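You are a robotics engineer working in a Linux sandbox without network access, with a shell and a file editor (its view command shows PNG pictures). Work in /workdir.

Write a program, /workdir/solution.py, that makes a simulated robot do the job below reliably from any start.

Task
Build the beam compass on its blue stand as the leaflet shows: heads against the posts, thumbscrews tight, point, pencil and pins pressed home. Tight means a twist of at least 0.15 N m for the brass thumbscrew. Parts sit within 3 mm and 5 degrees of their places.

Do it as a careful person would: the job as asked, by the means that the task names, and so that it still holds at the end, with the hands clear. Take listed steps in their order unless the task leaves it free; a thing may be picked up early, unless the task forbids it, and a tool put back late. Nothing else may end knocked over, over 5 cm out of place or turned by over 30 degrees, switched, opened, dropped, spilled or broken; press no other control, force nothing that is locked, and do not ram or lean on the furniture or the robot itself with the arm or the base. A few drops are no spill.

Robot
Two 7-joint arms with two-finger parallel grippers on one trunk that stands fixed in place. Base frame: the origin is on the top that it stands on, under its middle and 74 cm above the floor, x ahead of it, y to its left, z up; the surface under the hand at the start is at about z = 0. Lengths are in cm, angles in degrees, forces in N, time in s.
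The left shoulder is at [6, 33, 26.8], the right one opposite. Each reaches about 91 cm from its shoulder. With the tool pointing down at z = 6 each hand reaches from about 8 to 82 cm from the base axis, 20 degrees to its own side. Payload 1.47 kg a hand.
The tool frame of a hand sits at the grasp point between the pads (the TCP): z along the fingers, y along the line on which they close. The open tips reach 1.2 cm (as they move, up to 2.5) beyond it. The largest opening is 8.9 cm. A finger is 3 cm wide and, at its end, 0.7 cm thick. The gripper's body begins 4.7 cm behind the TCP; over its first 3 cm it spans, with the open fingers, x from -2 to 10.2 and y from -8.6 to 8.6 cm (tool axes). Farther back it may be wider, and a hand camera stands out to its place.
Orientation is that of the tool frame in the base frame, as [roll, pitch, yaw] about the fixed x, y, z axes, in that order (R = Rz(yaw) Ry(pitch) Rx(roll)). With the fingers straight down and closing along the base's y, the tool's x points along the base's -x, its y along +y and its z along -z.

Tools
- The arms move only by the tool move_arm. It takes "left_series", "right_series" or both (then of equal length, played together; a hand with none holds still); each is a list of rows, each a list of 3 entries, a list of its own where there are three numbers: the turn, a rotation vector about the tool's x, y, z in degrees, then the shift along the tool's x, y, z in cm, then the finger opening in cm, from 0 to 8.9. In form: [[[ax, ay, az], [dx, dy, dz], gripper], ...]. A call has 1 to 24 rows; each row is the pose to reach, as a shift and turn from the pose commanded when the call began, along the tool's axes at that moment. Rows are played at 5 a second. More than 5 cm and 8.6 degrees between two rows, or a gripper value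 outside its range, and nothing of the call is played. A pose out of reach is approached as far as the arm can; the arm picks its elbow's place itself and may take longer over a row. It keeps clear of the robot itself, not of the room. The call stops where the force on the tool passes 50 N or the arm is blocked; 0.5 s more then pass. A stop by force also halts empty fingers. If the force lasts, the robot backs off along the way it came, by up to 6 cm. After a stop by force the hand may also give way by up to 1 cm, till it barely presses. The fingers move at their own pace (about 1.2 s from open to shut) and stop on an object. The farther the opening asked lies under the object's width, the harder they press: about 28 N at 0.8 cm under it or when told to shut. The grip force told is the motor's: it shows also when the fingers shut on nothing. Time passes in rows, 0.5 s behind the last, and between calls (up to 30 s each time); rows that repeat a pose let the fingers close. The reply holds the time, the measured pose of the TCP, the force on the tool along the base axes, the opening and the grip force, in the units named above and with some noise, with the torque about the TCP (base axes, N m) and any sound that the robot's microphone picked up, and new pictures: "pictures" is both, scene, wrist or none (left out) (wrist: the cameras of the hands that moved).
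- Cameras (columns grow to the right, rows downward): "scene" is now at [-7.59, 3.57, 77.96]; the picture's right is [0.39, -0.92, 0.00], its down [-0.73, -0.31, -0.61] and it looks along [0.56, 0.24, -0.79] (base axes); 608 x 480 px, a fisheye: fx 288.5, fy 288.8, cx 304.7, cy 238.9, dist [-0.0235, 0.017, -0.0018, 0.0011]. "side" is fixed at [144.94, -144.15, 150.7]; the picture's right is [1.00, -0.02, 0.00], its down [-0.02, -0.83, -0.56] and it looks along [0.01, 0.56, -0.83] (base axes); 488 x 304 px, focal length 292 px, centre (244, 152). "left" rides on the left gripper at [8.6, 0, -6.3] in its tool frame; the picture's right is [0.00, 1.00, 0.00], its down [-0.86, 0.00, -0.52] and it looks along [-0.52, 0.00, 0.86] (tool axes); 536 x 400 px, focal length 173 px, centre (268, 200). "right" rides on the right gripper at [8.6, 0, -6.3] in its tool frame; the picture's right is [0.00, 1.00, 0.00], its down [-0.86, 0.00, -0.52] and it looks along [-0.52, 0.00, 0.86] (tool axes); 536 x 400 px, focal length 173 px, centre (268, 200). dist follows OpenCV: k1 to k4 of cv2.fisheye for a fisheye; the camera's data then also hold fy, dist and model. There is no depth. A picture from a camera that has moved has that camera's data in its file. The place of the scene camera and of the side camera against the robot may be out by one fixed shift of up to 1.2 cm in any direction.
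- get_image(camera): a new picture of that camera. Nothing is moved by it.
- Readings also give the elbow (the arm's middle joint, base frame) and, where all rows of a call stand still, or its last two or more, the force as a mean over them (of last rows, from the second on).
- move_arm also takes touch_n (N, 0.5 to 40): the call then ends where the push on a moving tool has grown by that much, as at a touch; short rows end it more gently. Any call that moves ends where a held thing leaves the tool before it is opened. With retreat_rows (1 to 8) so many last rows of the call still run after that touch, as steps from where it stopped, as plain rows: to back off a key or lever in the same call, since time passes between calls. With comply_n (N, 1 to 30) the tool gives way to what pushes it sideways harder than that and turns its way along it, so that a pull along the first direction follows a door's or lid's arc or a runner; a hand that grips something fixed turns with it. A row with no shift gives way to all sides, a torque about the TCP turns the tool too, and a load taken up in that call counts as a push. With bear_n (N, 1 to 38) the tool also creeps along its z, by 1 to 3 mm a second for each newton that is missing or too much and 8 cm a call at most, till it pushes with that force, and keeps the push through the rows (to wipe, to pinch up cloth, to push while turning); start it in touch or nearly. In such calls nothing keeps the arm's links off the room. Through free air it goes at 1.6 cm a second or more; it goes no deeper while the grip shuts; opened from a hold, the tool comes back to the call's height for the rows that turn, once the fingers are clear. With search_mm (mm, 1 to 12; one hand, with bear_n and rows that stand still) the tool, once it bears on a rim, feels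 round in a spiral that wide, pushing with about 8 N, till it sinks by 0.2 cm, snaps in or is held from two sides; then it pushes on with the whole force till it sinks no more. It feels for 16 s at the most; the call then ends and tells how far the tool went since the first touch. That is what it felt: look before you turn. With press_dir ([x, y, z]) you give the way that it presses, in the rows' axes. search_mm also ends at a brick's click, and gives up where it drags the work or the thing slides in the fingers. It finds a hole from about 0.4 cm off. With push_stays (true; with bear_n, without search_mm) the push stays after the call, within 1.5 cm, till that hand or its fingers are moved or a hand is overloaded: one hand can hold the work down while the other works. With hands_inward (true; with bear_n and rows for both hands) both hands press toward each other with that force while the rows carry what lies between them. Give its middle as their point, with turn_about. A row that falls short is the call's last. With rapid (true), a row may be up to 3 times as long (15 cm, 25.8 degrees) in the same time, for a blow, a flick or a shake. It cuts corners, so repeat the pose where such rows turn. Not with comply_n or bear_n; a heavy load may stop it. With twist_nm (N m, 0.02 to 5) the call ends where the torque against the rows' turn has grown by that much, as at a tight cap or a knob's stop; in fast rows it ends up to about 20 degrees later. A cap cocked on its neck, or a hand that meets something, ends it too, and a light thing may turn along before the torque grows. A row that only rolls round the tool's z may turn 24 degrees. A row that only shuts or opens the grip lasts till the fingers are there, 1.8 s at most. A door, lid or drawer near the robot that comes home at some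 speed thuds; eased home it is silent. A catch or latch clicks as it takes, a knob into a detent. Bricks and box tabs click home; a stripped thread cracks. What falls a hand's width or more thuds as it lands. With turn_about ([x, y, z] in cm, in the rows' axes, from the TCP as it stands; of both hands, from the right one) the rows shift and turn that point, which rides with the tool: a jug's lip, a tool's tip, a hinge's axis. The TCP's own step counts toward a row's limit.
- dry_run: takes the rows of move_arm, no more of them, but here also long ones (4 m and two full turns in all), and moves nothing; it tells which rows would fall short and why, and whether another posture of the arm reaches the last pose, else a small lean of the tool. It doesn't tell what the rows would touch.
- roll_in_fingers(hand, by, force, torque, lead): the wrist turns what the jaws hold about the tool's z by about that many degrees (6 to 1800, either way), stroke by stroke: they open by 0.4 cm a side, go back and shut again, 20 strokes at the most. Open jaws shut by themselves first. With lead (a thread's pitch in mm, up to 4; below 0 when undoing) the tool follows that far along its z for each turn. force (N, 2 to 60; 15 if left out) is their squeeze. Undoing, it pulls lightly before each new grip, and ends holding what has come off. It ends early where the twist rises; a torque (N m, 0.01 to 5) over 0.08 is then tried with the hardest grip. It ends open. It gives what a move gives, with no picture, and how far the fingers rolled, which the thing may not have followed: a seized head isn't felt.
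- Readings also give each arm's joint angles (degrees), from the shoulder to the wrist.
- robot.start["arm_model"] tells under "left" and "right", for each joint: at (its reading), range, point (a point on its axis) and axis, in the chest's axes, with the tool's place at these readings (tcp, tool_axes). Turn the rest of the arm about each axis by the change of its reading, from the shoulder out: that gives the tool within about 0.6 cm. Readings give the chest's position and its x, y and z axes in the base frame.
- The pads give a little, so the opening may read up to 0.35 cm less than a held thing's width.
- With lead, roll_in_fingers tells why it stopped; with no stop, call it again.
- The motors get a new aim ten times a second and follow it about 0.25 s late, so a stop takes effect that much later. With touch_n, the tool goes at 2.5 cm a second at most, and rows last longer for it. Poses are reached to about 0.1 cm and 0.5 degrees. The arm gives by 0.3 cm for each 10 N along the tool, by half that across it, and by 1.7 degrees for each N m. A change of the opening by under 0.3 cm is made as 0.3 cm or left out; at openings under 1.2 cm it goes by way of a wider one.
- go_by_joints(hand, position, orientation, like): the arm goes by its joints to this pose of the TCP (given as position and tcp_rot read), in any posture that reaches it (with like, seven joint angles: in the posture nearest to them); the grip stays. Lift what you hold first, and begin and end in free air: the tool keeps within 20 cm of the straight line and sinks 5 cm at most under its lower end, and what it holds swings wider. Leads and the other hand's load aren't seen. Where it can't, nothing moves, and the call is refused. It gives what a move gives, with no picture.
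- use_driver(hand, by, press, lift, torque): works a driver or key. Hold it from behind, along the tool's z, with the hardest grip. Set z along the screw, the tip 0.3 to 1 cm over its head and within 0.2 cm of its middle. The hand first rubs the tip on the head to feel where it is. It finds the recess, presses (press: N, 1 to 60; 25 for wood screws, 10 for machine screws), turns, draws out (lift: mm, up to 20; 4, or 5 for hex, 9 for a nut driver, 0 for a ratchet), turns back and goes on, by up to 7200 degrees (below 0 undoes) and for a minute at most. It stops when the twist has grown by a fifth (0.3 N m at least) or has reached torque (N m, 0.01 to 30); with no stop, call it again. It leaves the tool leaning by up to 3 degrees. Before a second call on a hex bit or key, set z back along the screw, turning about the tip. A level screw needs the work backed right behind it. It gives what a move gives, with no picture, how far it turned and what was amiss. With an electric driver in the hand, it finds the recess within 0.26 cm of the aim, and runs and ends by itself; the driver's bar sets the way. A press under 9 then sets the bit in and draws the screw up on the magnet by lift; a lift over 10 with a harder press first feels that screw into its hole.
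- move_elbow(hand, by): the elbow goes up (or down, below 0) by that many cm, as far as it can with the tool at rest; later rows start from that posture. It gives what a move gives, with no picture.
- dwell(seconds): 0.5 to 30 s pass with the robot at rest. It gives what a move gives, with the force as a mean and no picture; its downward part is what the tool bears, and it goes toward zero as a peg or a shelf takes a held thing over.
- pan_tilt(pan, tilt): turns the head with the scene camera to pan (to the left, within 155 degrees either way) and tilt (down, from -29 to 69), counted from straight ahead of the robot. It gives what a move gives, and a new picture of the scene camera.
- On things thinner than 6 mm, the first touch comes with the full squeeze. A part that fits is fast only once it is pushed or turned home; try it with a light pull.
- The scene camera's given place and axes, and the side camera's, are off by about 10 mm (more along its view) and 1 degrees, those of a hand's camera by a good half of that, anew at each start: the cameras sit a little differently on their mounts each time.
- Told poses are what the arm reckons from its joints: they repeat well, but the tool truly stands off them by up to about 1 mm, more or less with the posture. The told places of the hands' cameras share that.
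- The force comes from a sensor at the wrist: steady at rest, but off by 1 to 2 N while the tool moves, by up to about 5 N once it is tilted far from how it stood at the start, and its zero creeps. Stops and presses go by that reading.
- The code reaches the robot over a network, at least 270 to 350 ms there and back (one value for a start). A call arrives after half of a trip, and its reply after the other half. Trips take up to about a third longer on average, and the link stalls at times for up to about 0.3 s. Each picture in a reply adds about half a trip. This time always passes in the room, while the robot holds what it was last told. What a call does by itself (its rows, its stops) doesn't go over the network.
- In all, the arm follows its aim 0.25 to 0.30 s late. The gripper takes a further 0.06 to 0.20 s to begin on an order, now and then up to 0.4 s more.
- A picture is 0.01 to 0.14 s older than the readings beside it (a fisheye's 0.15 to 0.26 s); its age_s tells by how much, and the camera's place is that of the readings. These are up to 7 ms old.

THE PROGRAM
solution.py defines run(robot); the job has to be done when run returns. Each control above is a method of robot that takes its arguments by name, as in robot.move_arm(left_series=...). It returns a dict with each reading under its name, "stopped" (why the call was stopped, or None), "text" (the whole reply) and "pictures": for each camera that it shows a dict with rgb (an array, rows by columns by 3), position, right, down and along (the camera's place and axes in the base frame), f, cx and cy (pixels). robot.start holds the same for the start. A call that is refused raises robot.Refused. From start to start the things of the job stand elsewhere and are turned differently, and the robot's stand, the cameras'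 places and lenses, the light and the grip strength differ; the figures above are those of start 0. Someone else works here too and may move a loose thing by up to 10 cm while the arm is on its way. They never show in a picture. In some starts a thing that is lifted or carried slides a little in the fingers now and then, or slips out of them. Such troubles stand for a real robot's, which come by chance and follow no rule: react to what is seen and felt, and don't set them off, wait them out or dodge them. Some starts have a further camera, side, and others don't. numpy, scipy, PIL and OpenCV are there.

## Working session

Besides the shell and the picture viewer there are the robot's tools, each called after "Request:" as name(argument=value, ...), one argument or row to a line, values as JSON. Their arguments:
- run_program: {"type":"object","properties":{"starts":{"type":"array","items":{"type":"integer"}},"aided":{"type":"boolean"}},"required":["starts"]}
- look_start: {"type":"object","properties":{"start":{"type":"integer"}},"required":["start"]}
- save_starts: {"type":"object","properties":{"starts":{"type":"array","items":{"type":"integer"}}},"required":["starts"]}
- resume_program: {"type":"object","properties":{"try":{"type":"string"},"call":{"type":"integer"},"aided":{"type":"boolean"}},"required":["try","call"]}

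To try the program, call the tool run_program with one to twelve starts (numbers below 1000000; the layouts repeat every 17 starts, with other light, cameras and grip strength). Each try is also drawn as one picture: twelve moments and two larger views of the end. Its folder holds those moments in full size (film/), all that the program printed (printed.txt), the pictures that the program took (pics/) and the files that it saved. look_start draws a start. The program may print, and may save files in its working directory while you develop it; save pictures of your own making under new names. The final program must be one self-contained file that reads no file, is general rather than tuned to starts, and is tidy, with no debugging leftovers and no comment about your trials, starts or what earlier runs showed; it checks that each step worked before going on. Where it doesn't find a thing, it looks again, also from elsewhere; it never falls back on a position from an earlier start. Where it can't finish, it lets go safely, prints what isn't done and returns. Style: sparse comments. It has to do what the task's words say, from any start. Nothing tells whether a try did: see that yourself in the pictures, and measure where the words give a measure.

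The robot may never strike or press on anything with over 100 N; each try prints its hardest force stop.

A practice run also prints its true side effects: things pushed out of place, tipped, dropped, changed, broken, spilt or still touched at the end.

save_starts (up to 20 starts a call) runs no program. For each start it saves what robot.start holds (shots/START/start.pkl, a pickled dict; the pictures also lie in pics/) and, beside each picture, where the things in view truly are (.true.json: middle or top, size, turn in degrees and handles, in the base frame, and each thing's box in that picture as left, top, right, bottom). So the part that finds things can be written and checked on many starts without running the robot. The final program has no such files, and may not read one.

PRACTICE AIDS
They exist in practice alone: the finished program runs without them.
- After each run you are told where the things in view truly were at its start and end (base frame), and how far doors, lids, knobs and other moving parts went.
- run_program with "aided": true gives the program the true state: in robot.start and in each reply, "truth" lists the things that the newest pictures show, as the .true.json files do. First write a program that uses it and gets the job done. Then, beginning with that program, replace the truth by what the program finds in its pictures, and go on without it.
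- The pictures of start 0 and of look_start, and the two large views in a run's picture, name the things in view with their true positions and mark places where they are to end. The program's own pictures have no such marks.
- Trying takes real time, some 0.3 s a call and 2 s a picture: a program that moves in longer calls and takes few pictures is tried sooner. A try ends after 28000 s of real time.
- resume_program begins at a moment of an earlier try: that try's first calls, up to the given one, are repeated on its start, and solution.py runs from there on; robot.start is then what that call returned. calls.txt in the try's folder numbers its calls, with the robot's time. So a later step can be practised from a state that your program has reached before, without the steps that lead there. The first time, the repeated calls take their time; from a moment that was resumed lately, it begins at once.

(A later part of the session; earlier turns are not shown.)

```bash
cd /workdir; cat src/c_sight.py src/d_things.py
```

```text
# ---------------------------------------------------------------- shapes

def circle(radius, z, x=0., y=0.):
    angles = np.arange(24) * math.pi / 12
    return np.column_stack([x + radius * np.cos(angles), y + radius * np.sin(angles), np.full(24, z)])


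def rod(colour, radius, low, high, foot=None):
    return colour, circle(foot or radius, low), circle(radius, high)


def box(colour, low, high):
    corners = [(low[0], low[1]), (high[0], low[1]), (high[0], high[1]), (low[0], high[1])]
    return colour, *(np.array([(x, y, z) for x, y in corners], float) for z in (low[2], high[2]))


def facing(rim):
    return unit(np.cross(rim[1] - rim[0], rim[2] - rim[1]))


def behind(planes, eye, points, grow):
    slope = (points - eye) @ planes[:, :3].T + 1e-9
    crossing = (planes[:, 3] + grow - planes[:, :3] @ eye) / slope
    return np.where(slope < 0, crossing, 0).max(1) < np.where(slope > 0, crossing, 1).min(1).clip(None, 1)


class Shape:
    """Convex solids (colour, lower rim, upper rim) and flat marks (colour, rim), with points along their edges."""

    def __init__(self, solids, marks=(), step=.2):
        edges, self.planes = [], []
        for colour, lower, upper in solids:
            middle = (lower + upper).mean(0) / 2
            faces = np.vstack([unit(np.cross(np.roll(lower, -1, 0) - lower, upper - lower)), facing(lower), facing(upper)])
            anchors = np.vstack([lower, lower[0], upper[0]])
            faces *= np.sign(((anchors - middle) * faces).sum(1))[:, None]
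            self.planes.append(np.column_stack([faces, (faces * anchors).sum(1)]))
            for k in range(len(lower)):
                before = (k - 1) % len(lower)
                edges += [(lower[before], lower[k], faces[before], faces[-2], middle, colour),
                          (upper[before], upper[k], faces[before], faces[-1], middle, colour),
                          (lower[k], upper[k], faces[before], faces[k], middle, colour)]
        for colour, rim in marks:
            edges += [(rim[k - 1], rim[k], facing(rim), -facing(rim), rim.mean(0), colour) for k in range(len(rim))]
        counts = np.array([math.ceil(norm(edge[1] - edge[0]) / step) for edge in edges])
        start, end, self.face, self.back, self.middle, self.colour = (np.repeat(column, counts, 0) for column in zip(*edges))
        self.span = (end - start) / np.repeat(counts, counts)[:, None]
        self.points = start + self.span * np.concatenate([np.arange(count) + .5 for count in counts])[:, None]
        fold = (self.face * self.back).sum(1)
        self.sharp, self.weight = np.abs(fold) < .7, np.where(fold < -.99, 3, 1)
        self.hulls = [np.vstack(solid[1:]) for solid in solids]
        self.corners = np.vstack(self.hulls)
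        self.centre = (self.corners.min(0) + self.corners.max(0)) / 2
        self.open = ~self.inside(self.points + unit(self.face + self.back) * .03, .005)

    def blocks(self, pose):
        return [block(pose, hull.min(0), hull.max(0), len(hull) > 8) for hull in self.hulls]

    def balls(self):
        balls = []
        for hull in self.hulls:
            half = np.ptp(hull, axis=0) / 2
            axis = np.eye(3)[half.argmax()] * half
            radius = norm(half - axis)
            balls += [(*hull.mean(0) + axis * share, radius) for share in np.linspace(-.8, .8, int(half.max() / radius) + 2)]
        return np.array(balls)

    def inside(self, points, depth):
        return np.any([(points @ planes[:, :3].T < planes[:, 3] - depth).all(1) for planes in self.planes], 0)

    def outline(self, eye):
        """Indices of the points seen from the eye, and which of them border a solid or a mark."""
        face, back = (((eye - self.points) * normals).sum(1) > 0 for normals in (self.face, self.back))
        seen = np.flatnonzero(self.open & ((face != back) | (face & self.sharp)))
        for planes in self.planes:
            seen = seen[~behind(planes, eye, self.points[seen], -.02)]
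        return seen, (face != back)[seen]


def fingers(width):
    half, end = max(width, 0) / 2, tip(np.clip(width, 0, OPEN))
    rims = [box('', (-1.55, half + near, end - back), (1.55, half + far, 0))[1]
            for near, far, back in ((0, .75, 0), (0, 1.9, 3.9), (.6, 3.2, 5), (2.5, 6, 8.5))]
    return Shape([('', a * (1, side, 1), b * (1, side, 1)) for a, b in zip(rims, rims[1:]) for side in (-1, 1)], step=9)


# ---------------------------------------------------------------- pictures

def ramp(values, none, full):
    return np.clip((values - none) / (full - none), 0, 1)


def sample(image, pixels):
    pixels = pixels.astype(np.float32)
    return cv2.remap(image, pixels[..., 0], pixels[..., 1], cv2.INTER_LINEAR, borderMode=cv2.BORDER_REPLICATE)


# How well a pixel suits a material, from its redness, blueness and lightness against the board's.
COLOURS = {
    'blue': lambda r, b, l: ramp(b - r, .25, .55),
    'wood': lambda r, b, l: ramp(b - r, .45, .1),
    'paper': lambda r, b, l: ramp(b - r, 0, .2),
    'pale': lambda r, b, l: ramp(l, -1.2, .6) * ramp(b - r, .6, .35) * 2.5,
    'red': lambda r, b, l: ramp(r + b / 2, .15, .3),
    'dark': lambda r, b, l: ramp(r + .7 * b - .04 * l, .05, .13) * ramp(r + b / 2, .33, .23) * ramp(r, -.05, .05) * ramp(l, -.1, -.4),
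    'brass': lambda r, b, l: ramp(b + r, -.06, -.3),
    'black': lambda r, b, l: ramp(b - r - l / 3, 0, .6) * ramp(b - r, .55, .4) * ramp(l, -.1, -.5),
    'pencil': lambda r, b, l: ramp(r + b, .08, .3) * ramp(b, .1, .35),
    'steel': lambda r, b, l: ramp(b - r, 0, .25) * ramp(b - r, .6, .45),
    'hole': lambda r, b, l: ramp(l, .5, -3) * 4,
}


class Shot:
    """A picture of a hand's camera, with the things that may block its view."""

    def __init__(self, arm, picture, screens=()):
        self.arm, self.hand, self.f = arm, arm.pose, picture['f']
        self.middle = np.array([picture['cx'], picture['cy']]) - .5
        self.rgb = cv2.GaussianBlur(picture['rgb'].astype(np.float32), (0, 0), .6)
        self.maps, self.screens = {}, []
        for shape, pose in [(fingers(arm.width), self.hand), *screens]:
            for planes, hull in list(zip(shape.planes, shape.hulls))[shape is BOARD:]:
                pixels = self.pixels(place(pose, hull))
                self.screens.append((shape, inverse(pose), planes, pixels.min(0) - 15, pixels.max(0) + 15))
        red, green, blue = cv2.split(cv2.GaussianBlur(np.log(picture['rgb'].astype(np.float32) + 6), (0, 0), .8))
        tint = np.dstack([red - green, blue - green, green])
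        board = np.mgrid[30:59:2, -36:37:2, 1:2].reshape(3, -1).T
        board = board[self.sees(board)]
        if len(board) > 40:
            seen = sample(tint, self.pixels(board)[None])[0]
            warm = seen[seen[:, 0] - seen[:, 1] > np.percentile(seen[:, 0] - seen[:, 1], 75) - .15]
            arm.board = np.append(np.median(warm[:, :2], 0), np.percentile(warm[:, 2], 65))
        self.tint = cv2.split(tint - arm.board.astype(np.float32))

    @property
    def camera(self):
        return self.hand @ self.arm.camera

    def map(self, colour):
        if colour not in self.maps:
            self.maps[colour] = COLOURS[colour](*self.tint).astype(np.float32)
        return self.maps[colour]

    def pixels(self, points):
        local = place(inverse(self.camera), points)
        return local[..., :2] / np.maximum(local[..., 2:], .01) * self.f + self.middle

    def sees(self, points, but=None):
        pixels, eye = self.pixels(points), self.camera[:3, 3]
        seen = ((pixels > 4) & (pixels < (self.rgb.shape[1] - 5, self.middle[1] + .72 * self.f))).all(1)
        least, most = pixels[seen].min(0, initial=1e9), pixels[seen].max(0, initial=-1e9)
        for shape, back, planes, low, high in self.screens:
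            if shape is not but and low[0] < most[0] and low[1] < most[1] and high[0] > least[0] and high[1] > least[1]:
                seen[seen] = ~behind(planes, place(back, eye), place(back, points[seen]), .1)
        return seen

    def share(self, shape, pose):
        return self.sees(place(pose, shape.points[::7]), shape).mean()

    def streaks(self, shape, colour, length, breadth, z, count):
        """The clearest patches of this colour and size at height z on the table: (clearness, place, direction)."""
        cell = .25
        grid = np.stack(np.meshgrid(np.arange(10, 64, cell), np.arange(-62, 62, cell), [z], indexing='ij'), -1)[:, :, 0]
        seen = self.sees(grid[2::4, 2::4].reshape(-1, 3), shape).reshape(len(grid) // 4, -1).repeat(4, 0).repeat(4, 1)
        plan = sample(self.map(colour), np.clip(self.pixels(grid), -1, 1e3))
        disc = cv2.getStructuringElement(cv2.MORPH_ELLIPSE, (int(breadth / cell) * 2 + 1,) * 2)
        plan = ramp(cv2.morphologyEx(plan, cv2.MORPH_TOPHAT, disc), .05, .3 if colour == 'pale' else .7) * seen
        radius = int(length / cell / 2) + 10
        offsets = np.mgrid[-radius:radius + 1, -radius:radius + 1].transpose(1, 2, 0) * cell
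        best, heading = np.zeros(plan.shape), np.zeros(plan.shape)
        for yaw in np.linspace(0, 180, int(2 * length + 2), endpoint=False):
            along, across = np.abs(offsets @ turn(Z * yaw)[:2, :2]).transpose(2, 0, 1)
            body = ramp(along, length / 2 + cell, length / 2) * np.exp(-4.5 * (across / breadth) ** 2)
            beyond = np.maximum(along - length / 2, across - breadth / 2)
            rim = ((beyond > .5) & (beyond < 1.5)) * (1 + 2 * (across < breadth / 2))
            response = cv2.filter2D(plan, -1, body / body.sum() - 1.5 * rim / rim.sum())
            heading[response > best], best = yaw, np.maximum(best, response)
        peaks = (best == cv2.dilate(best, np.ones((13, 13)))) & (best > .1)
        return sorted(zip(best[peaks], grid[peaks], heading[peaks]), key=lambda streak: -streak[0])[:count]

    def edges(self, shape, pose, reach):
        """For each edge point in view: its place, the pixels it moves per cm, the offset, clearness and length of its match."""
        camera = self.camera
        seen, border = shape.outline(place(inverse(pose), camera[:3, 3]))
        free = self.sees(place(pose, shape.points[seen]), shape)
        seen, border = seen[free], border[free]
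        if not len(seen):
            return np.zeros((0, 3)), np.zeros((0, 3)), *np.zeros((3, 0))
        points = place(pose, shape.points[seen])
        pixels = self.pixels(points)
        along = self.pixels(points + shape.span[seen] @ pose[:3, :3].T * .01) - pixels
        out = unit(along[:, ::-1] * (1, -1) * 1e3)
        out *= np.sign(((pixels - self.pixels(place(pose, shape.middle[seen]))) * out).sum(1))[:, None]
        offsets = np.arange(-round(4 * reach) - 5, round(4 * reach) + 5.5) / 2
        grid = pixels[:, None] + offsets[:, None] * out[:, None]
        side = out[:, None, ::-1] * (.7, -.7)
        rgb = (sample(self.rgb, grid + side) + sample(self.rgb, grid - side)) / 2
        slope = norm(rgb[:, 4:-2] - rgb[:, 2:-4])
        contrast = slope / (norm(rgb[:, 6:] + rgb[:, :-6]) / 2 + 30)
        clear = contrast / (contrast + .04) * np.where(border, 1, .4)[:, None]
        for colour in set(shape.colour[seen][border]):
            rows = border & (shape.colour[seen] == colour)
            suits = sample(self.map(colour), grid[rows])
            clear[rows] *= .25 + .75 * ramp(suits[:, :-6] - suits[:, 6:], 0, .4)
        before, peak, after = slope[:, :-2], slope[:, 1:-1], slope[:, 2:]
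        where = offsets[4:-4] + (after - before) / np.maximum(2 * peak - before - after, 1e-3) / 4
        clear = clear[:, 1:-1] * (peak >= before) * (peak > after)
        best = np.arange(len(seen)), (clear * np.exp(-.5 * (where / reach) ** 2)).argmax(1)
        depth = (points - camera[:3, 3]) @ camera[:3, 2]
        rate = np.column_stack([out * self.f, -((pixels - self.middle) * out).sum(1)]) / depth[:, None] @ camera[:3, :3].T
        length = norm(along) * np.where(border, 100, 40) * shape.weight[seen]
        return points, rate, np.where(clear[best] > 0, where[best], 0), clear[best], length


def support(shape, pose, shots):
    """Length of the edges in view that lie on edges of the pictures, and of all in view."""
    offset, clear, length = np.hstack([shot.edges(shape, pose, 1)[2:] for shot in shots])
    return (clear * np.exp(-.5 * (offset / .8) ** 2)) @ length, length.sum()


def match(shape, pose, shots):
    matched, total = support(shape, pose, shots)
    return matched / (total + 10)


def likeliest(shape, poses, shots):
    return sorted(poses, key=lambda pose: np.dot(support(shape, pose, shots), (-1, .25)))


def fit(shape, pose, shots, doubt, reaches=(4, 3, 2, 1.5, 1, 1), axes=np.eye(4), camera=None):
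    """Moves the pose onto the pictures' edges. doubt: how far it may be off along and about the axes (cm, degrees).

    With camera (doubts of the same kind) the camera's seat on the hand is corrected as well.
    """
    frame = shift(*place(pose, shape.centre) - axes[:3, 3]) @ axes
    arm, seat, start = shots[0].arm, shots[0].arm.camera, inverse(frame) @ pose
    stiffness = np.diag(1 / np.array([*doubt, *(camera or ())], float) ** 2)
    change = np.zeros(len(stiffness))
    for reach in reaches:
        rows = []
        for shot in shots:
            points, rate, offset, clear, length = shot.edges(shape, pose, reach)
            frames = [(frame @ shift(*change[:3]), rate)] + [(shot.camera, -rate)] * bool(camera)
            rows.append(np.column_stack([part @ about[:3, :3] for about, push in frames
                                         for part in (push, np.radians(np.cross(points - about[:3, 3], push)))]
                                        + [offset, clear * length]))
        rows = np.vstack(rows)
        slopes, offset, step = rows[:, :-2], rows[:, -2], np.zeros(len(change))
        for _ in range(4):
            weighted = slopes.T * rows[:, -1] / (1 + ((offset - slopes @ step) / (.45 * reach)) ** 2) ** 2 / reach ** 2
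            step = np.linalg.solve(weighted @ slopes + stiffness, weighted @ offset - stiffness @ change)
        change += step
        pose = frame @ shift(*change[:3]) @ turn(change[3:6]) @ start
        if camera:
            arm.camera = seat @ shift(*change[6:9]) @ turn(change[9:])
    return pose


# ---------------------------------------------------------------- the things

def pair(colour, low, high):
    return [box(colour, np.multiply(low, (1, side, 1)), np.multiply(high, (1, side, 1))) for side in (-1, 1)]


def window(half, y, low, high):
    return np.array([(-half, y, low), (half, y, low), (half, y, high), (-half, y, high)])


def head_shape(colour, bore):
    return Shape([box(colour, (-1.39, -1.49, 0), (3.89, 1.49, 3.6))],
                 [('brass', circle(.56, 3.6)), ('hole', circle(.28, 3.6)), ('hole', circle(bore, 3.6, 2.8)), ('hole', circle(bore, 0, 2.8)),
                  *(('hole', window(.65, side * 1.49, .75, 2.65)) for side in (-1, 1))], .25)


# The stand's frame lies on the table under the key, with y along the beam; the board's frame is alike.
STAND = Shape([box('blue', (-4, -15, 1.3), (5, 15, 2.63)), box('wood', (-.49, -.86, 2.63), (.49, .86, 6.92)),
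               *pair('wood', (-1.49, 5.5, 2.63), (1.49, 8.95, 6.64)), *pair('wood', (.63, 5.5, 6.64), (1.49, 8.95, 8.01)),
               *pair('wood', (-1.49, 5.5, 6.64), (-.63, 8.95, 8.01)), *pair('wood', (-1.4, 8.95, 2.63), (2.1, 12.6, 5.63)),
               *pair('wood', (3.51, 8.95, 2.63), (4.38, 12.6, 5.6))], step=.4)
LEVELS = (.9, 2.65, 5.63)
HOLDERS = [(-.5, 31, 2.5), (9.5, 31, 1.9), (9.5, 23, 4.3)]
BOARD = Shape([box('pale', (-10.5, -42, 0), (21.5, 42, .9)), *pair('pale', (13.5, 9.7, .9), (16.5, 10.3, 1.8)),
               *(solid for x, y, z in HOLDERS for solid in pair('pale', (x - .88, y - .88, .9), (x + .88, y + .88, z)))], step=.8)
LEAFLET = Shape([box('paper', (-.3, -21, 0), (0, 21, 29.7))], step=1)
BEAM = Shape([box('pale', (-.6, -15.85, 0), (.6, 15.85, 1.8)),
              *(('pale', window(.6, side * 15.85, 0, 1.8), window(.34, side * 16.2, .25, 1.55)) for side in (-1, 1))],
             [mark for side in (-1, 1) for mark in (('hole', circle(.24, 1.8, 0, side * 14.8)),
                                                    ('hole', place(turn(Z * 90), window(1, side * .6, 0, .4))))], .4)
RED_HEAD, DARK_HEAD = head_shape('red', .39), head_shape('dark', .29)
SCREW = Shape([rod('brass', .27, .04, 2.05), rod('brass', .44, 2.05, 3.15), rod('brass', 1.2, 3.15, 4.17)])
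PIN = Shape([rod('black', .25, 0, .87), rod('black', .58, .87, 2), rod('black', .4, 2, 2.18, .58)])
POINT = Shape([rod('steel', .26, 0, .8, .04), rod('steel', .26, .8, 6.25), rod('steel', .58, 6.25, 7.82),
               rod('steel', .45, 7.82, 7.95, .58)])
PENCIL = Shape([rod('wood', .35, 0, 1, .04), rod('pencil', .35, 1, 6.2), rod('brass', .59, 6.2, 6.9), rod('pencil', .54, 6.9, 7.77),
                rod('pencil', .4, 7.77, 7.93, .54)])


class Part:
    """patch: colour, length, breadth and middle of what shows from above.

    scores: the least match that counts as a sighting, and that confirms a known pose.
    ups: what may point up at rest, the handiest first.
    pinches: middle, closing line and width of each way to hold it, and how far the fingertips go past that middle.
    """

    def __init__(self, name, side, shape, patch, scores, ups, pinches, holder=None):
        self.name, self.side, self.shape, self.ups, self.pinches, self.holder = name, side, shape, ups, pinches, holder
        (self.colour, self.length, self.breadth, self.spot), (self.least, self.faint) = patch, scores
        self.sign, self.round, self.twin = 1 if side == 'left' else -1, len(shape.hulls[0]) > 8, shape in (SCREW, PIN)
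        self.pose, self.grip, self.mounted, self.tries = None, None, False, 0

    @property
    def place(self):
        return place(self.pose, self.spot)

    def resting(self, up, yaw, point, floor):
        pose = turn(Z * yaw) @ turn(unit(np.cross(up, Z) + 1e-6 * Y) * angle(up, Z))
        return shift(*point[:2] - place(pose, self.spot)[:2], floor - place(pose, self.shape.corners)[:, 2].min()) @ pose

    def refine(self, pose, shots, reaches=(3, 2, 1.5, 1, 1)):
        if self.shape is BEAM:
            return fit(BEAM, pose, shots, (1, 2, 1, 3, .1, 3), reaches, pose)
        return fit(self.shape, pose, shots, (1.5, 1.5, .3, 2, 2, 20), reaches)

    def grips(self, mounting):
        """For each way to turn the hand to the part: the width, the tool's poses in the part's frame and their costs."""
        for middle, axis, width, depth in self.pinches[:1] if mounting else self.pinches:
            places = [(x, back) for x in (0, .45, -.45, .9, -.9) for back in (0, .15, .3, .5) if depth - back > .2]
            for lean, y in itertools.product(range(0, 360, 15), [axis] if self.round else [axis, -axis]):
                z = place(turn(axis * lean), X if axis is Z else -Z)
                hand = shift(*middle)
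                hand[:3, :3] = np.column_stack([np.cross(y, z), y, z])
                if not mounting or (hand[2, 0] > .99 and self.round) or lean == 0:
                    yield (width, np.array([hand @ shift(x, 0, depth - back - tip(width)) for x, back in places]),
                           np.array([3 * abs(x) + 15 * back / depth + 4 * (hand[1, 0] * self.sign > .5) for x, back in places]))


class Rod(Part):
    """A part that goes into a hole of its base: the hole's mouth, how deep it is set, with what push, and how deep it ends."""

    def belongs(self, base, mouth, entry, push, home):
        self.base, self.mouth, self.entry, self.push, self.home = base, shift(*mouth), entry, push, home
        return self

    @property
    def hole(self):
        return self.base.pose @ self.mouth


def lying(slope):
    return X * math.cos(math.radians(slope)) + Z * math.sin(math.radians(slope))


def make_parts():
    beam = Part('the beam', 'left', BEAM, ('pale', 32, 1.2, (0, 0, .9)), (.38, .25), [Z, X, -X, -Z],
                [((0, 0, .9), X, 1.2, .6), ((0, 0, .9), Z, 1.8, .3)])
    heads, screws, tips, pins = [], [], [], []
    for side, sign, colour, shape, name, insert, shade, scores in (
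            ('right', -1, 'dark', DARK_HEAD, 'point', POINT, 'steel', (.42, .11)),
            ('left', 1, 'red', RED_HEAD, 'pencil', PENCIL, 'pencil', (.3, .2))):
        heads.append(Part(f'the {colour} head', side, shape, (colour, 5, 3.5, (1.25, 0, 1.8)), (.5, .35), [Z, Y, -Y, X, -X, -Z],
                          [((1.25, .4 * sign, 1.8), X, 5.3, 1.35), ((1.25, 0, 1.8), Y, 3, 1.2)]))
        screws.append(Rod(f'the {side} thumbscrew', side, SCREW, ('brass', 2.5, 2.4, (0, 0, 3.5)), (.38, .24), [lying(16), -Z],
                          [((0, 0, 3.65), Y, 2.4, .95)], HOLDERS[0]).belongs(heads[-1], (0, 0, 3.6), .6, 5, 1))
        tips.append(Rod(f'the {name}', side, insert, (shade, 7, .85, (0, 0, 4.5)), scores, [lying(5)],
                        [((0, 0, 7.1), Y, 1.2, .6)], HOLDERS[2]).belongs(heads[-1], (2.8, 0, 3.6), 6.05, 2, 6.2))
        pins.append(Rod(f'the {side} pin', side, PIN, ('black', 1.8, 1.2, (0, 0, 1.3)), (.47, .2), [X, -Z],
                        [((0, 0, 1.5), Y, 1.2, .44), ((0, 0, 1.2), Z, 2.2, .44)], HOLDERS[1])
                    .belongs(beam, (0, 14.8 * sign, 1.8), .5, 14, .87))
    return [beam, *heads, *screws, *tips, *pins]


class World:
    """What is known of the table, the board, the stand, the leaflet and the parts."""

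    def __init__(self):
        self.board = self.stand = self.leaflet = None
        self.parts = make_parts()

    def things(self, but=()):
        things = [(BOARD, self.board), (STAND, self.stand), (LEAFLET, self.leaflet)]
        things += [(part.shape, part.pose) for part in self.parts if part.grip is None and part not in but]
        return [(shape, pose) for shape, pose in things if pose is not None]

    def blocks(self, but=(), floors=True):
        base = np.eye(4)
        wall = 63 if self.board is None else self.board[1, 3] + 68.5
        blocks = [block(base, (-50, -99, -9), (64, 99, 0)), block(base, (-50, wall, 0), (99, 199, 99)),
                  block(base, (-50, -99, 0), (-21, 99, 99)), block(base, (-6, -5, 0), (4, 5, 99))]
        if self.leaflet is None:
            blocks += [block(shift(27, 0, .9) @ turn(Y * -30), (-.5, -27, 0), (0, 27, 30)), block(base, (25, -50, 0), (61, 50, 9))]
        blocks += [part for shape, pose in self.things(but) for part in shape.blocks(pose)]
        return [(pose, half) for pose, half in blocks if floors or pose[2, 3] > .8]

    def move_stand(self, pose):
        for part in self.parts:
            if part.mounted:
                part.pose = pose @ inverse(self.stand) @ part.pose
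        self.stand = pose

    def floor(self, point):
        for (shape, pose), top in (((STAND, self.stand), 2.65), ((BOARD, self.board), .9)):
            local, hull = place(inverse(pose), point)[:2], shape.hulls[0][:, :2]
            if (local > hull.min(0)).all() and (local < hull.max(0)).all():
                return top
        return 0.

    def holder(self, part):
        x, y, _ = part.holder
        return self.board @ shift(x, y if part.side == 'left' else -y, .9)

    def score(self, part, pose, shots):
        """How well the pictures show the part lying loose at this pose."""
        if part.holder and norm(pose[:3, 3] - self.holder(part)[:3, 3]) < .8 and pose[2, 2] > .99:
            return match(part.shape, pose, shots) * (2 if part.shape is POINT else 1)
        points = place(pose, part.shape.points[::3])
        sunk = np.any([shape.inside(place(inverse(at), points), .2) for shape, at in self.things([part]) if shape is not part.shape], 0)
        share = max(shot.share(part.shape, pose) for shot in shots)
        height = points[:, 2].min() - min(self.floor(point) for point in place(pose, part.shape.corners[::6]))
        return match(part.shape, pose, shots) * ramp(share, -.2, .7) * ramp(sunk.mean(), .2, 0) * ramp(height, -.9, -.4)

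    def grounded(self, part, pose):
        """The pose set down on the floor under it, if it nearly is."""
        height = place(pose, part.shape.corners)[:, 2].min() - self.floor(place(pose, part.spot))
        return shift(z=-height) @ pose if abs(height) < .4 else pose

    def guesses(self, part, shots, levels):
        """Groups of poses that the part may have, a group for each place where it seems to be."""
        groups, places = [[self.holder(part)]] if part.holder else [], []
        long, rise = part.shape is BEAM, min(1.8, part.breadth * .6) if part.shape is not BEAM else 1.8
        for shot, level in itertools.product(shots, levels):
            eye = shot.camera[:3, 3]
            for _, point, yaw in shot.streaks(part.shape, part.colour, part.length, part.breadth, level + rise,
                                              6 if part.colour in ('black', 'steel') else 2):
                if all(norm(point - known) > 1.2 for known in places):
                    places.append(point)
                    floors = level + np.array([0, .45, .9]) if long else [self.floor(point) if level < 1 else level]
                    yaws = [yaw + 90] if long else [yaw, yaw + 180] if part.length > 6 else range(0, 360, 45)
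                    groups.append([part.resting(up, yaw, point + (eye - point) * (floor - level) / (eye - point)[2], floor)
                                   for floor in floors for up in part.ups
                                   for yaw in ([0] if part.round and abs(up[2]) > .9 else yaws)])
        return groups

    def sightings(self, part, shots, levels=(.9,), known=()):
        """Poses at which the pictures show the part, with their scores, best first."""
        found = []
        for group in self.guesses(part, shots, levels) + [[pose] for pose in known]:
            point = place(group[0], part.spot)
            if part.twin and (point[1] - self.board[1, 3]) * part.sign < -8:
                continue
            views = sorted(shots, key=lambda shot: norm(shot.camera[:3, 3] - point) / (.1 + shot.share(part.shape, group[0])))[:2]
            rough = likeliest(part.shape, [part.refine(pose, views, (8, 5, 3, 2)) for pose in group], views)
            pose = likeliest(part.shape, [part.refine(pose, views) for pose in rough[:4]], views)[0]
            found.append((self.score(part, pose, views), pose))
        return sorted(found, key=lambda sighting: -sighting[0])
```

```bash
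cd /workdir; cat src/e_hand.py
```

```text
# ---------------------------------------------------------------- looking and handling

SPARE = 1.2
CAMERA = shift(8.6, 0, -6.3) @ turn(Y * -31.1) @ turn(Z * 90)


def view(point, distance, yaw, tilt=0.):
    """The hand's pose from which its camera has the point ahead of the fingers."""
    return shift(*point) @ down(yaw, tilt) @ shift(.375 * distance - 8.6, 0, 6.3 - .927 * distance)


class Hand(Arm):
    """An arm that looks for parts and handles them."""

    def __init__(self, robot, side, world):
        super().__init__(robot, side, world)
        self.camera, self.board = CAMERA, np.array([.15, -.27, 5.])
        self.part = self.origin = self.span = None
        self.chance = np.random.default_rng(0)

    @property
    def carried(self):
        return self.pose @ inverse(self.part.grip)

    def shot(self):
        picture = self.robot.get_image(camera=self.side)['pictures'][self.side]
        return Shot(self, picture, self.world.things() + ([(self.part.shape, self.carried)] if self.part else []))

    def look(self, views):
        """Pictures from those of the views that are free and differ from each other."""
        taken = []
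        for at in views:
            eye = (at @ CAMERA)[:3, 3]
            if (all(norm(eye - other) > 5 for other in taken)
                    and clearance(carry(at, hand_balls(self.opening)), self.obstacles()) > 1.5 and self.effort(at) < 60):
                self.reach(at)
                taken.append(eye)
                yield self.shot()

    def glance(self, at):
        """Two pictures from either side of a pose."""
        shots = []
        for side in (-3, 3):
            self.go(at @ shift(y=side))
            shots.append(self.shot())
        return shots

    def close_ups(self, part, pose):
        point = place(pose, part.shape.centre)
        if part.shape is BEAM:
            across = wrap(2 * azimuth(pose[:3, 0])) / 2
            views = [view(place(pose, (0, y, .9)), distance, across, tilt)
                     for distance in (19, 25) for y, tilt in ((5, 20), (-5, -10), (-5, 30), (5, -5), (0, 8))]
        else:
            views = [view(point + Z * (point[2] > 4), distance, yaw * self.sign)
                     for distance in (16, 21, 26) for yaw in (-20, 70, -110, 25, -65, 115, 160)]
        shots = []
        for shot in self.look(views):
            shots.append(shot)
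            if sum(shot.share(part.shape, pose) > .5 for shot in shots) == 2 or len(shots) == 4:
                break
        return shots

    def leads(self, part):
        """Poses at which the part may be: where it was last, then what wider and wider looks show."""
        if part.pose is not None:
            yield part.pose
        places = [(3, 22, 30, 0), (3, 34, 26, 90), (-5, 16, 22, 90), (12, 14, 22, 0), (-6, 34, 22, 0), (14, 36, 22, 90),
                  (3, 48, 24, 0), (8, 0, 24, 0), (-6, 0, 24, -90), (3, -20, 30, 0)]
        for x, y, distance, yaw in places:
            point = place(self.world.board, (x, y * self.sign, 0))
            shots = list(itertools.islice(self.look(view(point, distance, (yaw + spin) * self.sign, 10) for spin in (0, 45, -45)), 1))
            if shots:
                yield from [pose for score, pose in self.world.sightings(part, shots, LEVELS)[:2] if score > .8 * part.least]

    def find(self, part):
        for pose in self.leads(part):
            for _ in range(3):
                shots = self.close_ups(part, pose)
                score, seen = (shots and self.world.sightings(part, shots, known=[pose]) or [(0, None)])[0]
                if score < part.least:
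                    break
                pose, step = seen, norm(place(seen, part.spot) - place(pose, part.spot))
                if step < 3:
                    part.pose = self.world.grounded(part, pose)
                    return
        raise Trouble('it is not to be seen')

    def legs(self, poses, offsets, blocks, width):
        """For tool poses (n, m, 4, 4): the way in from the offsets and out again, and how cramped it is."""
        ways = np.stack([shift(*offset) @ poses for offset in offsets] + [poses @ shift(z=-back) for back in (0, 2.5, 5)], 2)
        tilts = np.degrees(np.arccos(-poses[:, 0, 2, 2].clip(-1, 1)))
        costs = np.full(poses.shape[:2], 1000.)
        fair = (tilts < 96) & (np.abs(poses[:, 0, 2, 1]) < .35)
        balls = carry(ways[fair], np.vstack([hand_balls(width), hand_balls(width + SPARE)]))
        room, beside = (clearance(balls + (0, 0, lift, 0), blocks).min(-1) for lift in (0, .5))
        costs[fair] = 1000 * ((room < .05) | (beside < .35)) + tilts[fair, None] / 8 + 25 * np.maximum(0, .7 - beside)
        return ways, costs

    def easiest(self, ways, costs):
        costs = costs + np.array([norm(step_to(self.pose, way[0])[0]) for way in ways]) / 30
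        best = (1000, None)
        for index in np.argsort(costs):
            if costs[index] + 8 < best[0]:
                best = min(best, (costs[index] + self.effort(*ways[index]), index), key=lambda option: option[0])
        return best

    def plan(self, part, goals, offsets, prices=None):
        """The part's pose, width, grip and goal that go together best. Goals with prices are for laying it down."""
        mounting = prices is None
        blocks = self.world.blocks([part])
        helper = [block(self.world.stand, (-8, -3 * self.sign, 9), (8, -20 * self.sign, 40))] * (mounting and part.shape is not BEAM)
        starts = np.array([part.pose @ turn(Z * spin) for spin in range(0, 360, 30 if part.round else 360)])
        options = []
        for width, grips, costs in part.grips(mounting):
            costs = costs + self.chance.uniform(0, 12 * part.tries)
            picks, first = self.legs(starts[:, None] @ grips, [7 * Z], blocks, width)
            if first.min() < 1000:
                puts, second = self.legs(np.array(goals)[:, None] @ grips, offsets, blocks + helper, width)
                second += 0 if mounting else np.array(prices)[:, None]
                total = costs + first.min(0) + second.min(0)
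                k = total.argmin()
                options.append((total[k], costs[k], width, grips[k], (picks[:, k], first[:, k]), (puts[:, k], second[:, k])))
        best = (1000, None)
        for bound, cost, width, grip, pick, put in sorted(options, key=lambda option: option[0]):
            if bound + 25 < best[0]:
                (first, start), (second, goal) = self.easiest(*pick), self.easiest(*put)
                if cost + first + second < best[0]:
                    best = cost + first + second, (starts[start], width, grip, goals[goal])
        return best[1]

    def free_spot(self, part):
        spots = place(self.world.board, [(x, y * self.sign, .9) for x in range(-4, 18, 2) for y in range(14, 38, 2)])
        room = clearance(np.column_stack([spots + (0, 0, 1.5), np.zeros(len(spots))])[:, None],
                         self.world.blocks([part], floors=False))
        return spots[np.argmax(np.minimum(room, 7) - norm(spots - place(self.world.board, (8, 24 * self.sign, 0))) / 20)]

    def fetch(self, part, goals, offsets):
        """Picks the part up in a grip that suits one of the goals, and tells which. A part that lies badly is laid better first."""
        for _ in range(4):
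            self.find(part)
            plan = self.plan(part, goals, offsets)
            if plan:
                self.pick(part, *plan[:3])
                return plan[3]
            spot = self.free_spot(part)
            rests = [(part.resting(up, yaw, spot, .9), angle(up, part.ups[0])) for up in part.ups for yaw in range(0, 360, 30)]
            plan = self.plan(part, [rest for rest, _ in rests], [6 * Z], [price for _, price in rests])
            if not plan:
                break
            self.pick(part, *plan[:3])
            self.lay(plan[3])
        raise Trouble('no grip suits it')

    def confirm(self, part, shots):
        doubt, axes = ((.5, .05, .1, .5, .1, 1), part.pose) if part.shape is BEAM else ((.5, .5, .02, 1, 1, 5), np.eye(4))
        seen = fit(part.shape, part.pose, shots, doubt, axes=axes)
        if match(part.shape, seen, shots[-1:]) < part.faint or norm(place(seen, part.spot) - part.place) > .6:
            raise Trouble('it no longer lies where it was seen')
        part.pose = seen
        return seen

    def pick(self, part, pose, width, grip):
        part.pose, at = pose, pose @ grip
        self.reach(at @ shift(z=-6), at, shift(z=7) @ at)
        self.grip(width + SPARE)
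        shots = [self.shot()]
        at = self.confirm(part, shots) @ grip
        stopped = self.move(at @ shift(z=-1), cm=.5, hold=0, touch_n=5) or self.move(at, cm=.2, touch_n=5)
        short = step_to(self.pose, at)[1][2]
        if stopped and short > .3:
            raise Trouble('the fingers met something on the way to it')
        at = self.confirm(part, shots + [self.shot()]) @ grip
        self.settle(at @ shift(z=-max(short, 0) - .05) if stopped else at)
        self.grip(0)
        if abs(self.width - width) > .35:
            self.grip(width + SPARE)
            raise Trouble('the fingers did not close on it')
        across = step_to(at, self.pose)[1] * (1, 0, 1)
        self.part, self.span, self.origin, part.grip, part.mounted = part, width, part.pose, grip @ shift(*across), False
        self.load = carry(inverse(part.grip), part.shape.balls())
        self.go(shift(z=7) @ at)

    def check_grip(self, shot):
        """Measures how the part sits in the fingers."""
        part, held = self.part, self.carried
        ray = place(inverse(self.pose), place(held, part.shape.centre)) - CAMERA[:3, 3]
        axes = self.pose @ turn(Y * math.degrees(math.atan2(ray[0], ray[2])))
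        seen = fit(part.shape, held, [shot], (.05 if part.shape is BEAM else .3, .3, .04, 1, 1, 1), axes=axes)
        moved = norm(place(seen, part.shape.corners) - place(held, part.shape.corners)).max()
        if self.width < self.span - .35 or match(part.shape, seen, [shot]) < part.faint or moved > .4:
            raise Trouble('it has slid in the fingers')
        part.grip = inverse(seen) @ self.pose

    def release(self):
        part = self.part
        part.pose = self.carried
        self.part, part.grip, self.load = None, None, np.zeros((0, 4))
        self.grip(self.span + SPARE)
        self.go(self.aim @ shift(z=-5), 2.)

    def lay(self, goal):
        at = goal @ self.part.grip
        self.reach(shift(z=6) @ at, at, at @ shift(z=-5))
        self.move(shift(z=-.5) @ at, cm=.2, hold=0, touch_n=3)
        self.release()

    def recover(self):
        """Comes clear of the work with empty fingers."""
        part = self.part
        if part and self.width < self.span - .5:
            part.pose = part.resting(part.ups[0], 0, place(self.carried, part.spot), .9)
            self.part, part.grip, self.load = None, None, np.zeros((0, 4))
        if self.pose[2, 3] < 18:
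            self.move(shift(z=5) @ self.aim if self.part else self.aim @ shift(z=-5), 1.)
        if self.part:
            stood = part.holder and self.origin[2, 2] > .9
            self.lay(shift(*self.free_spot(part) - self.origin[:3, 3]) @ self.origin if stood else self.origin)
```

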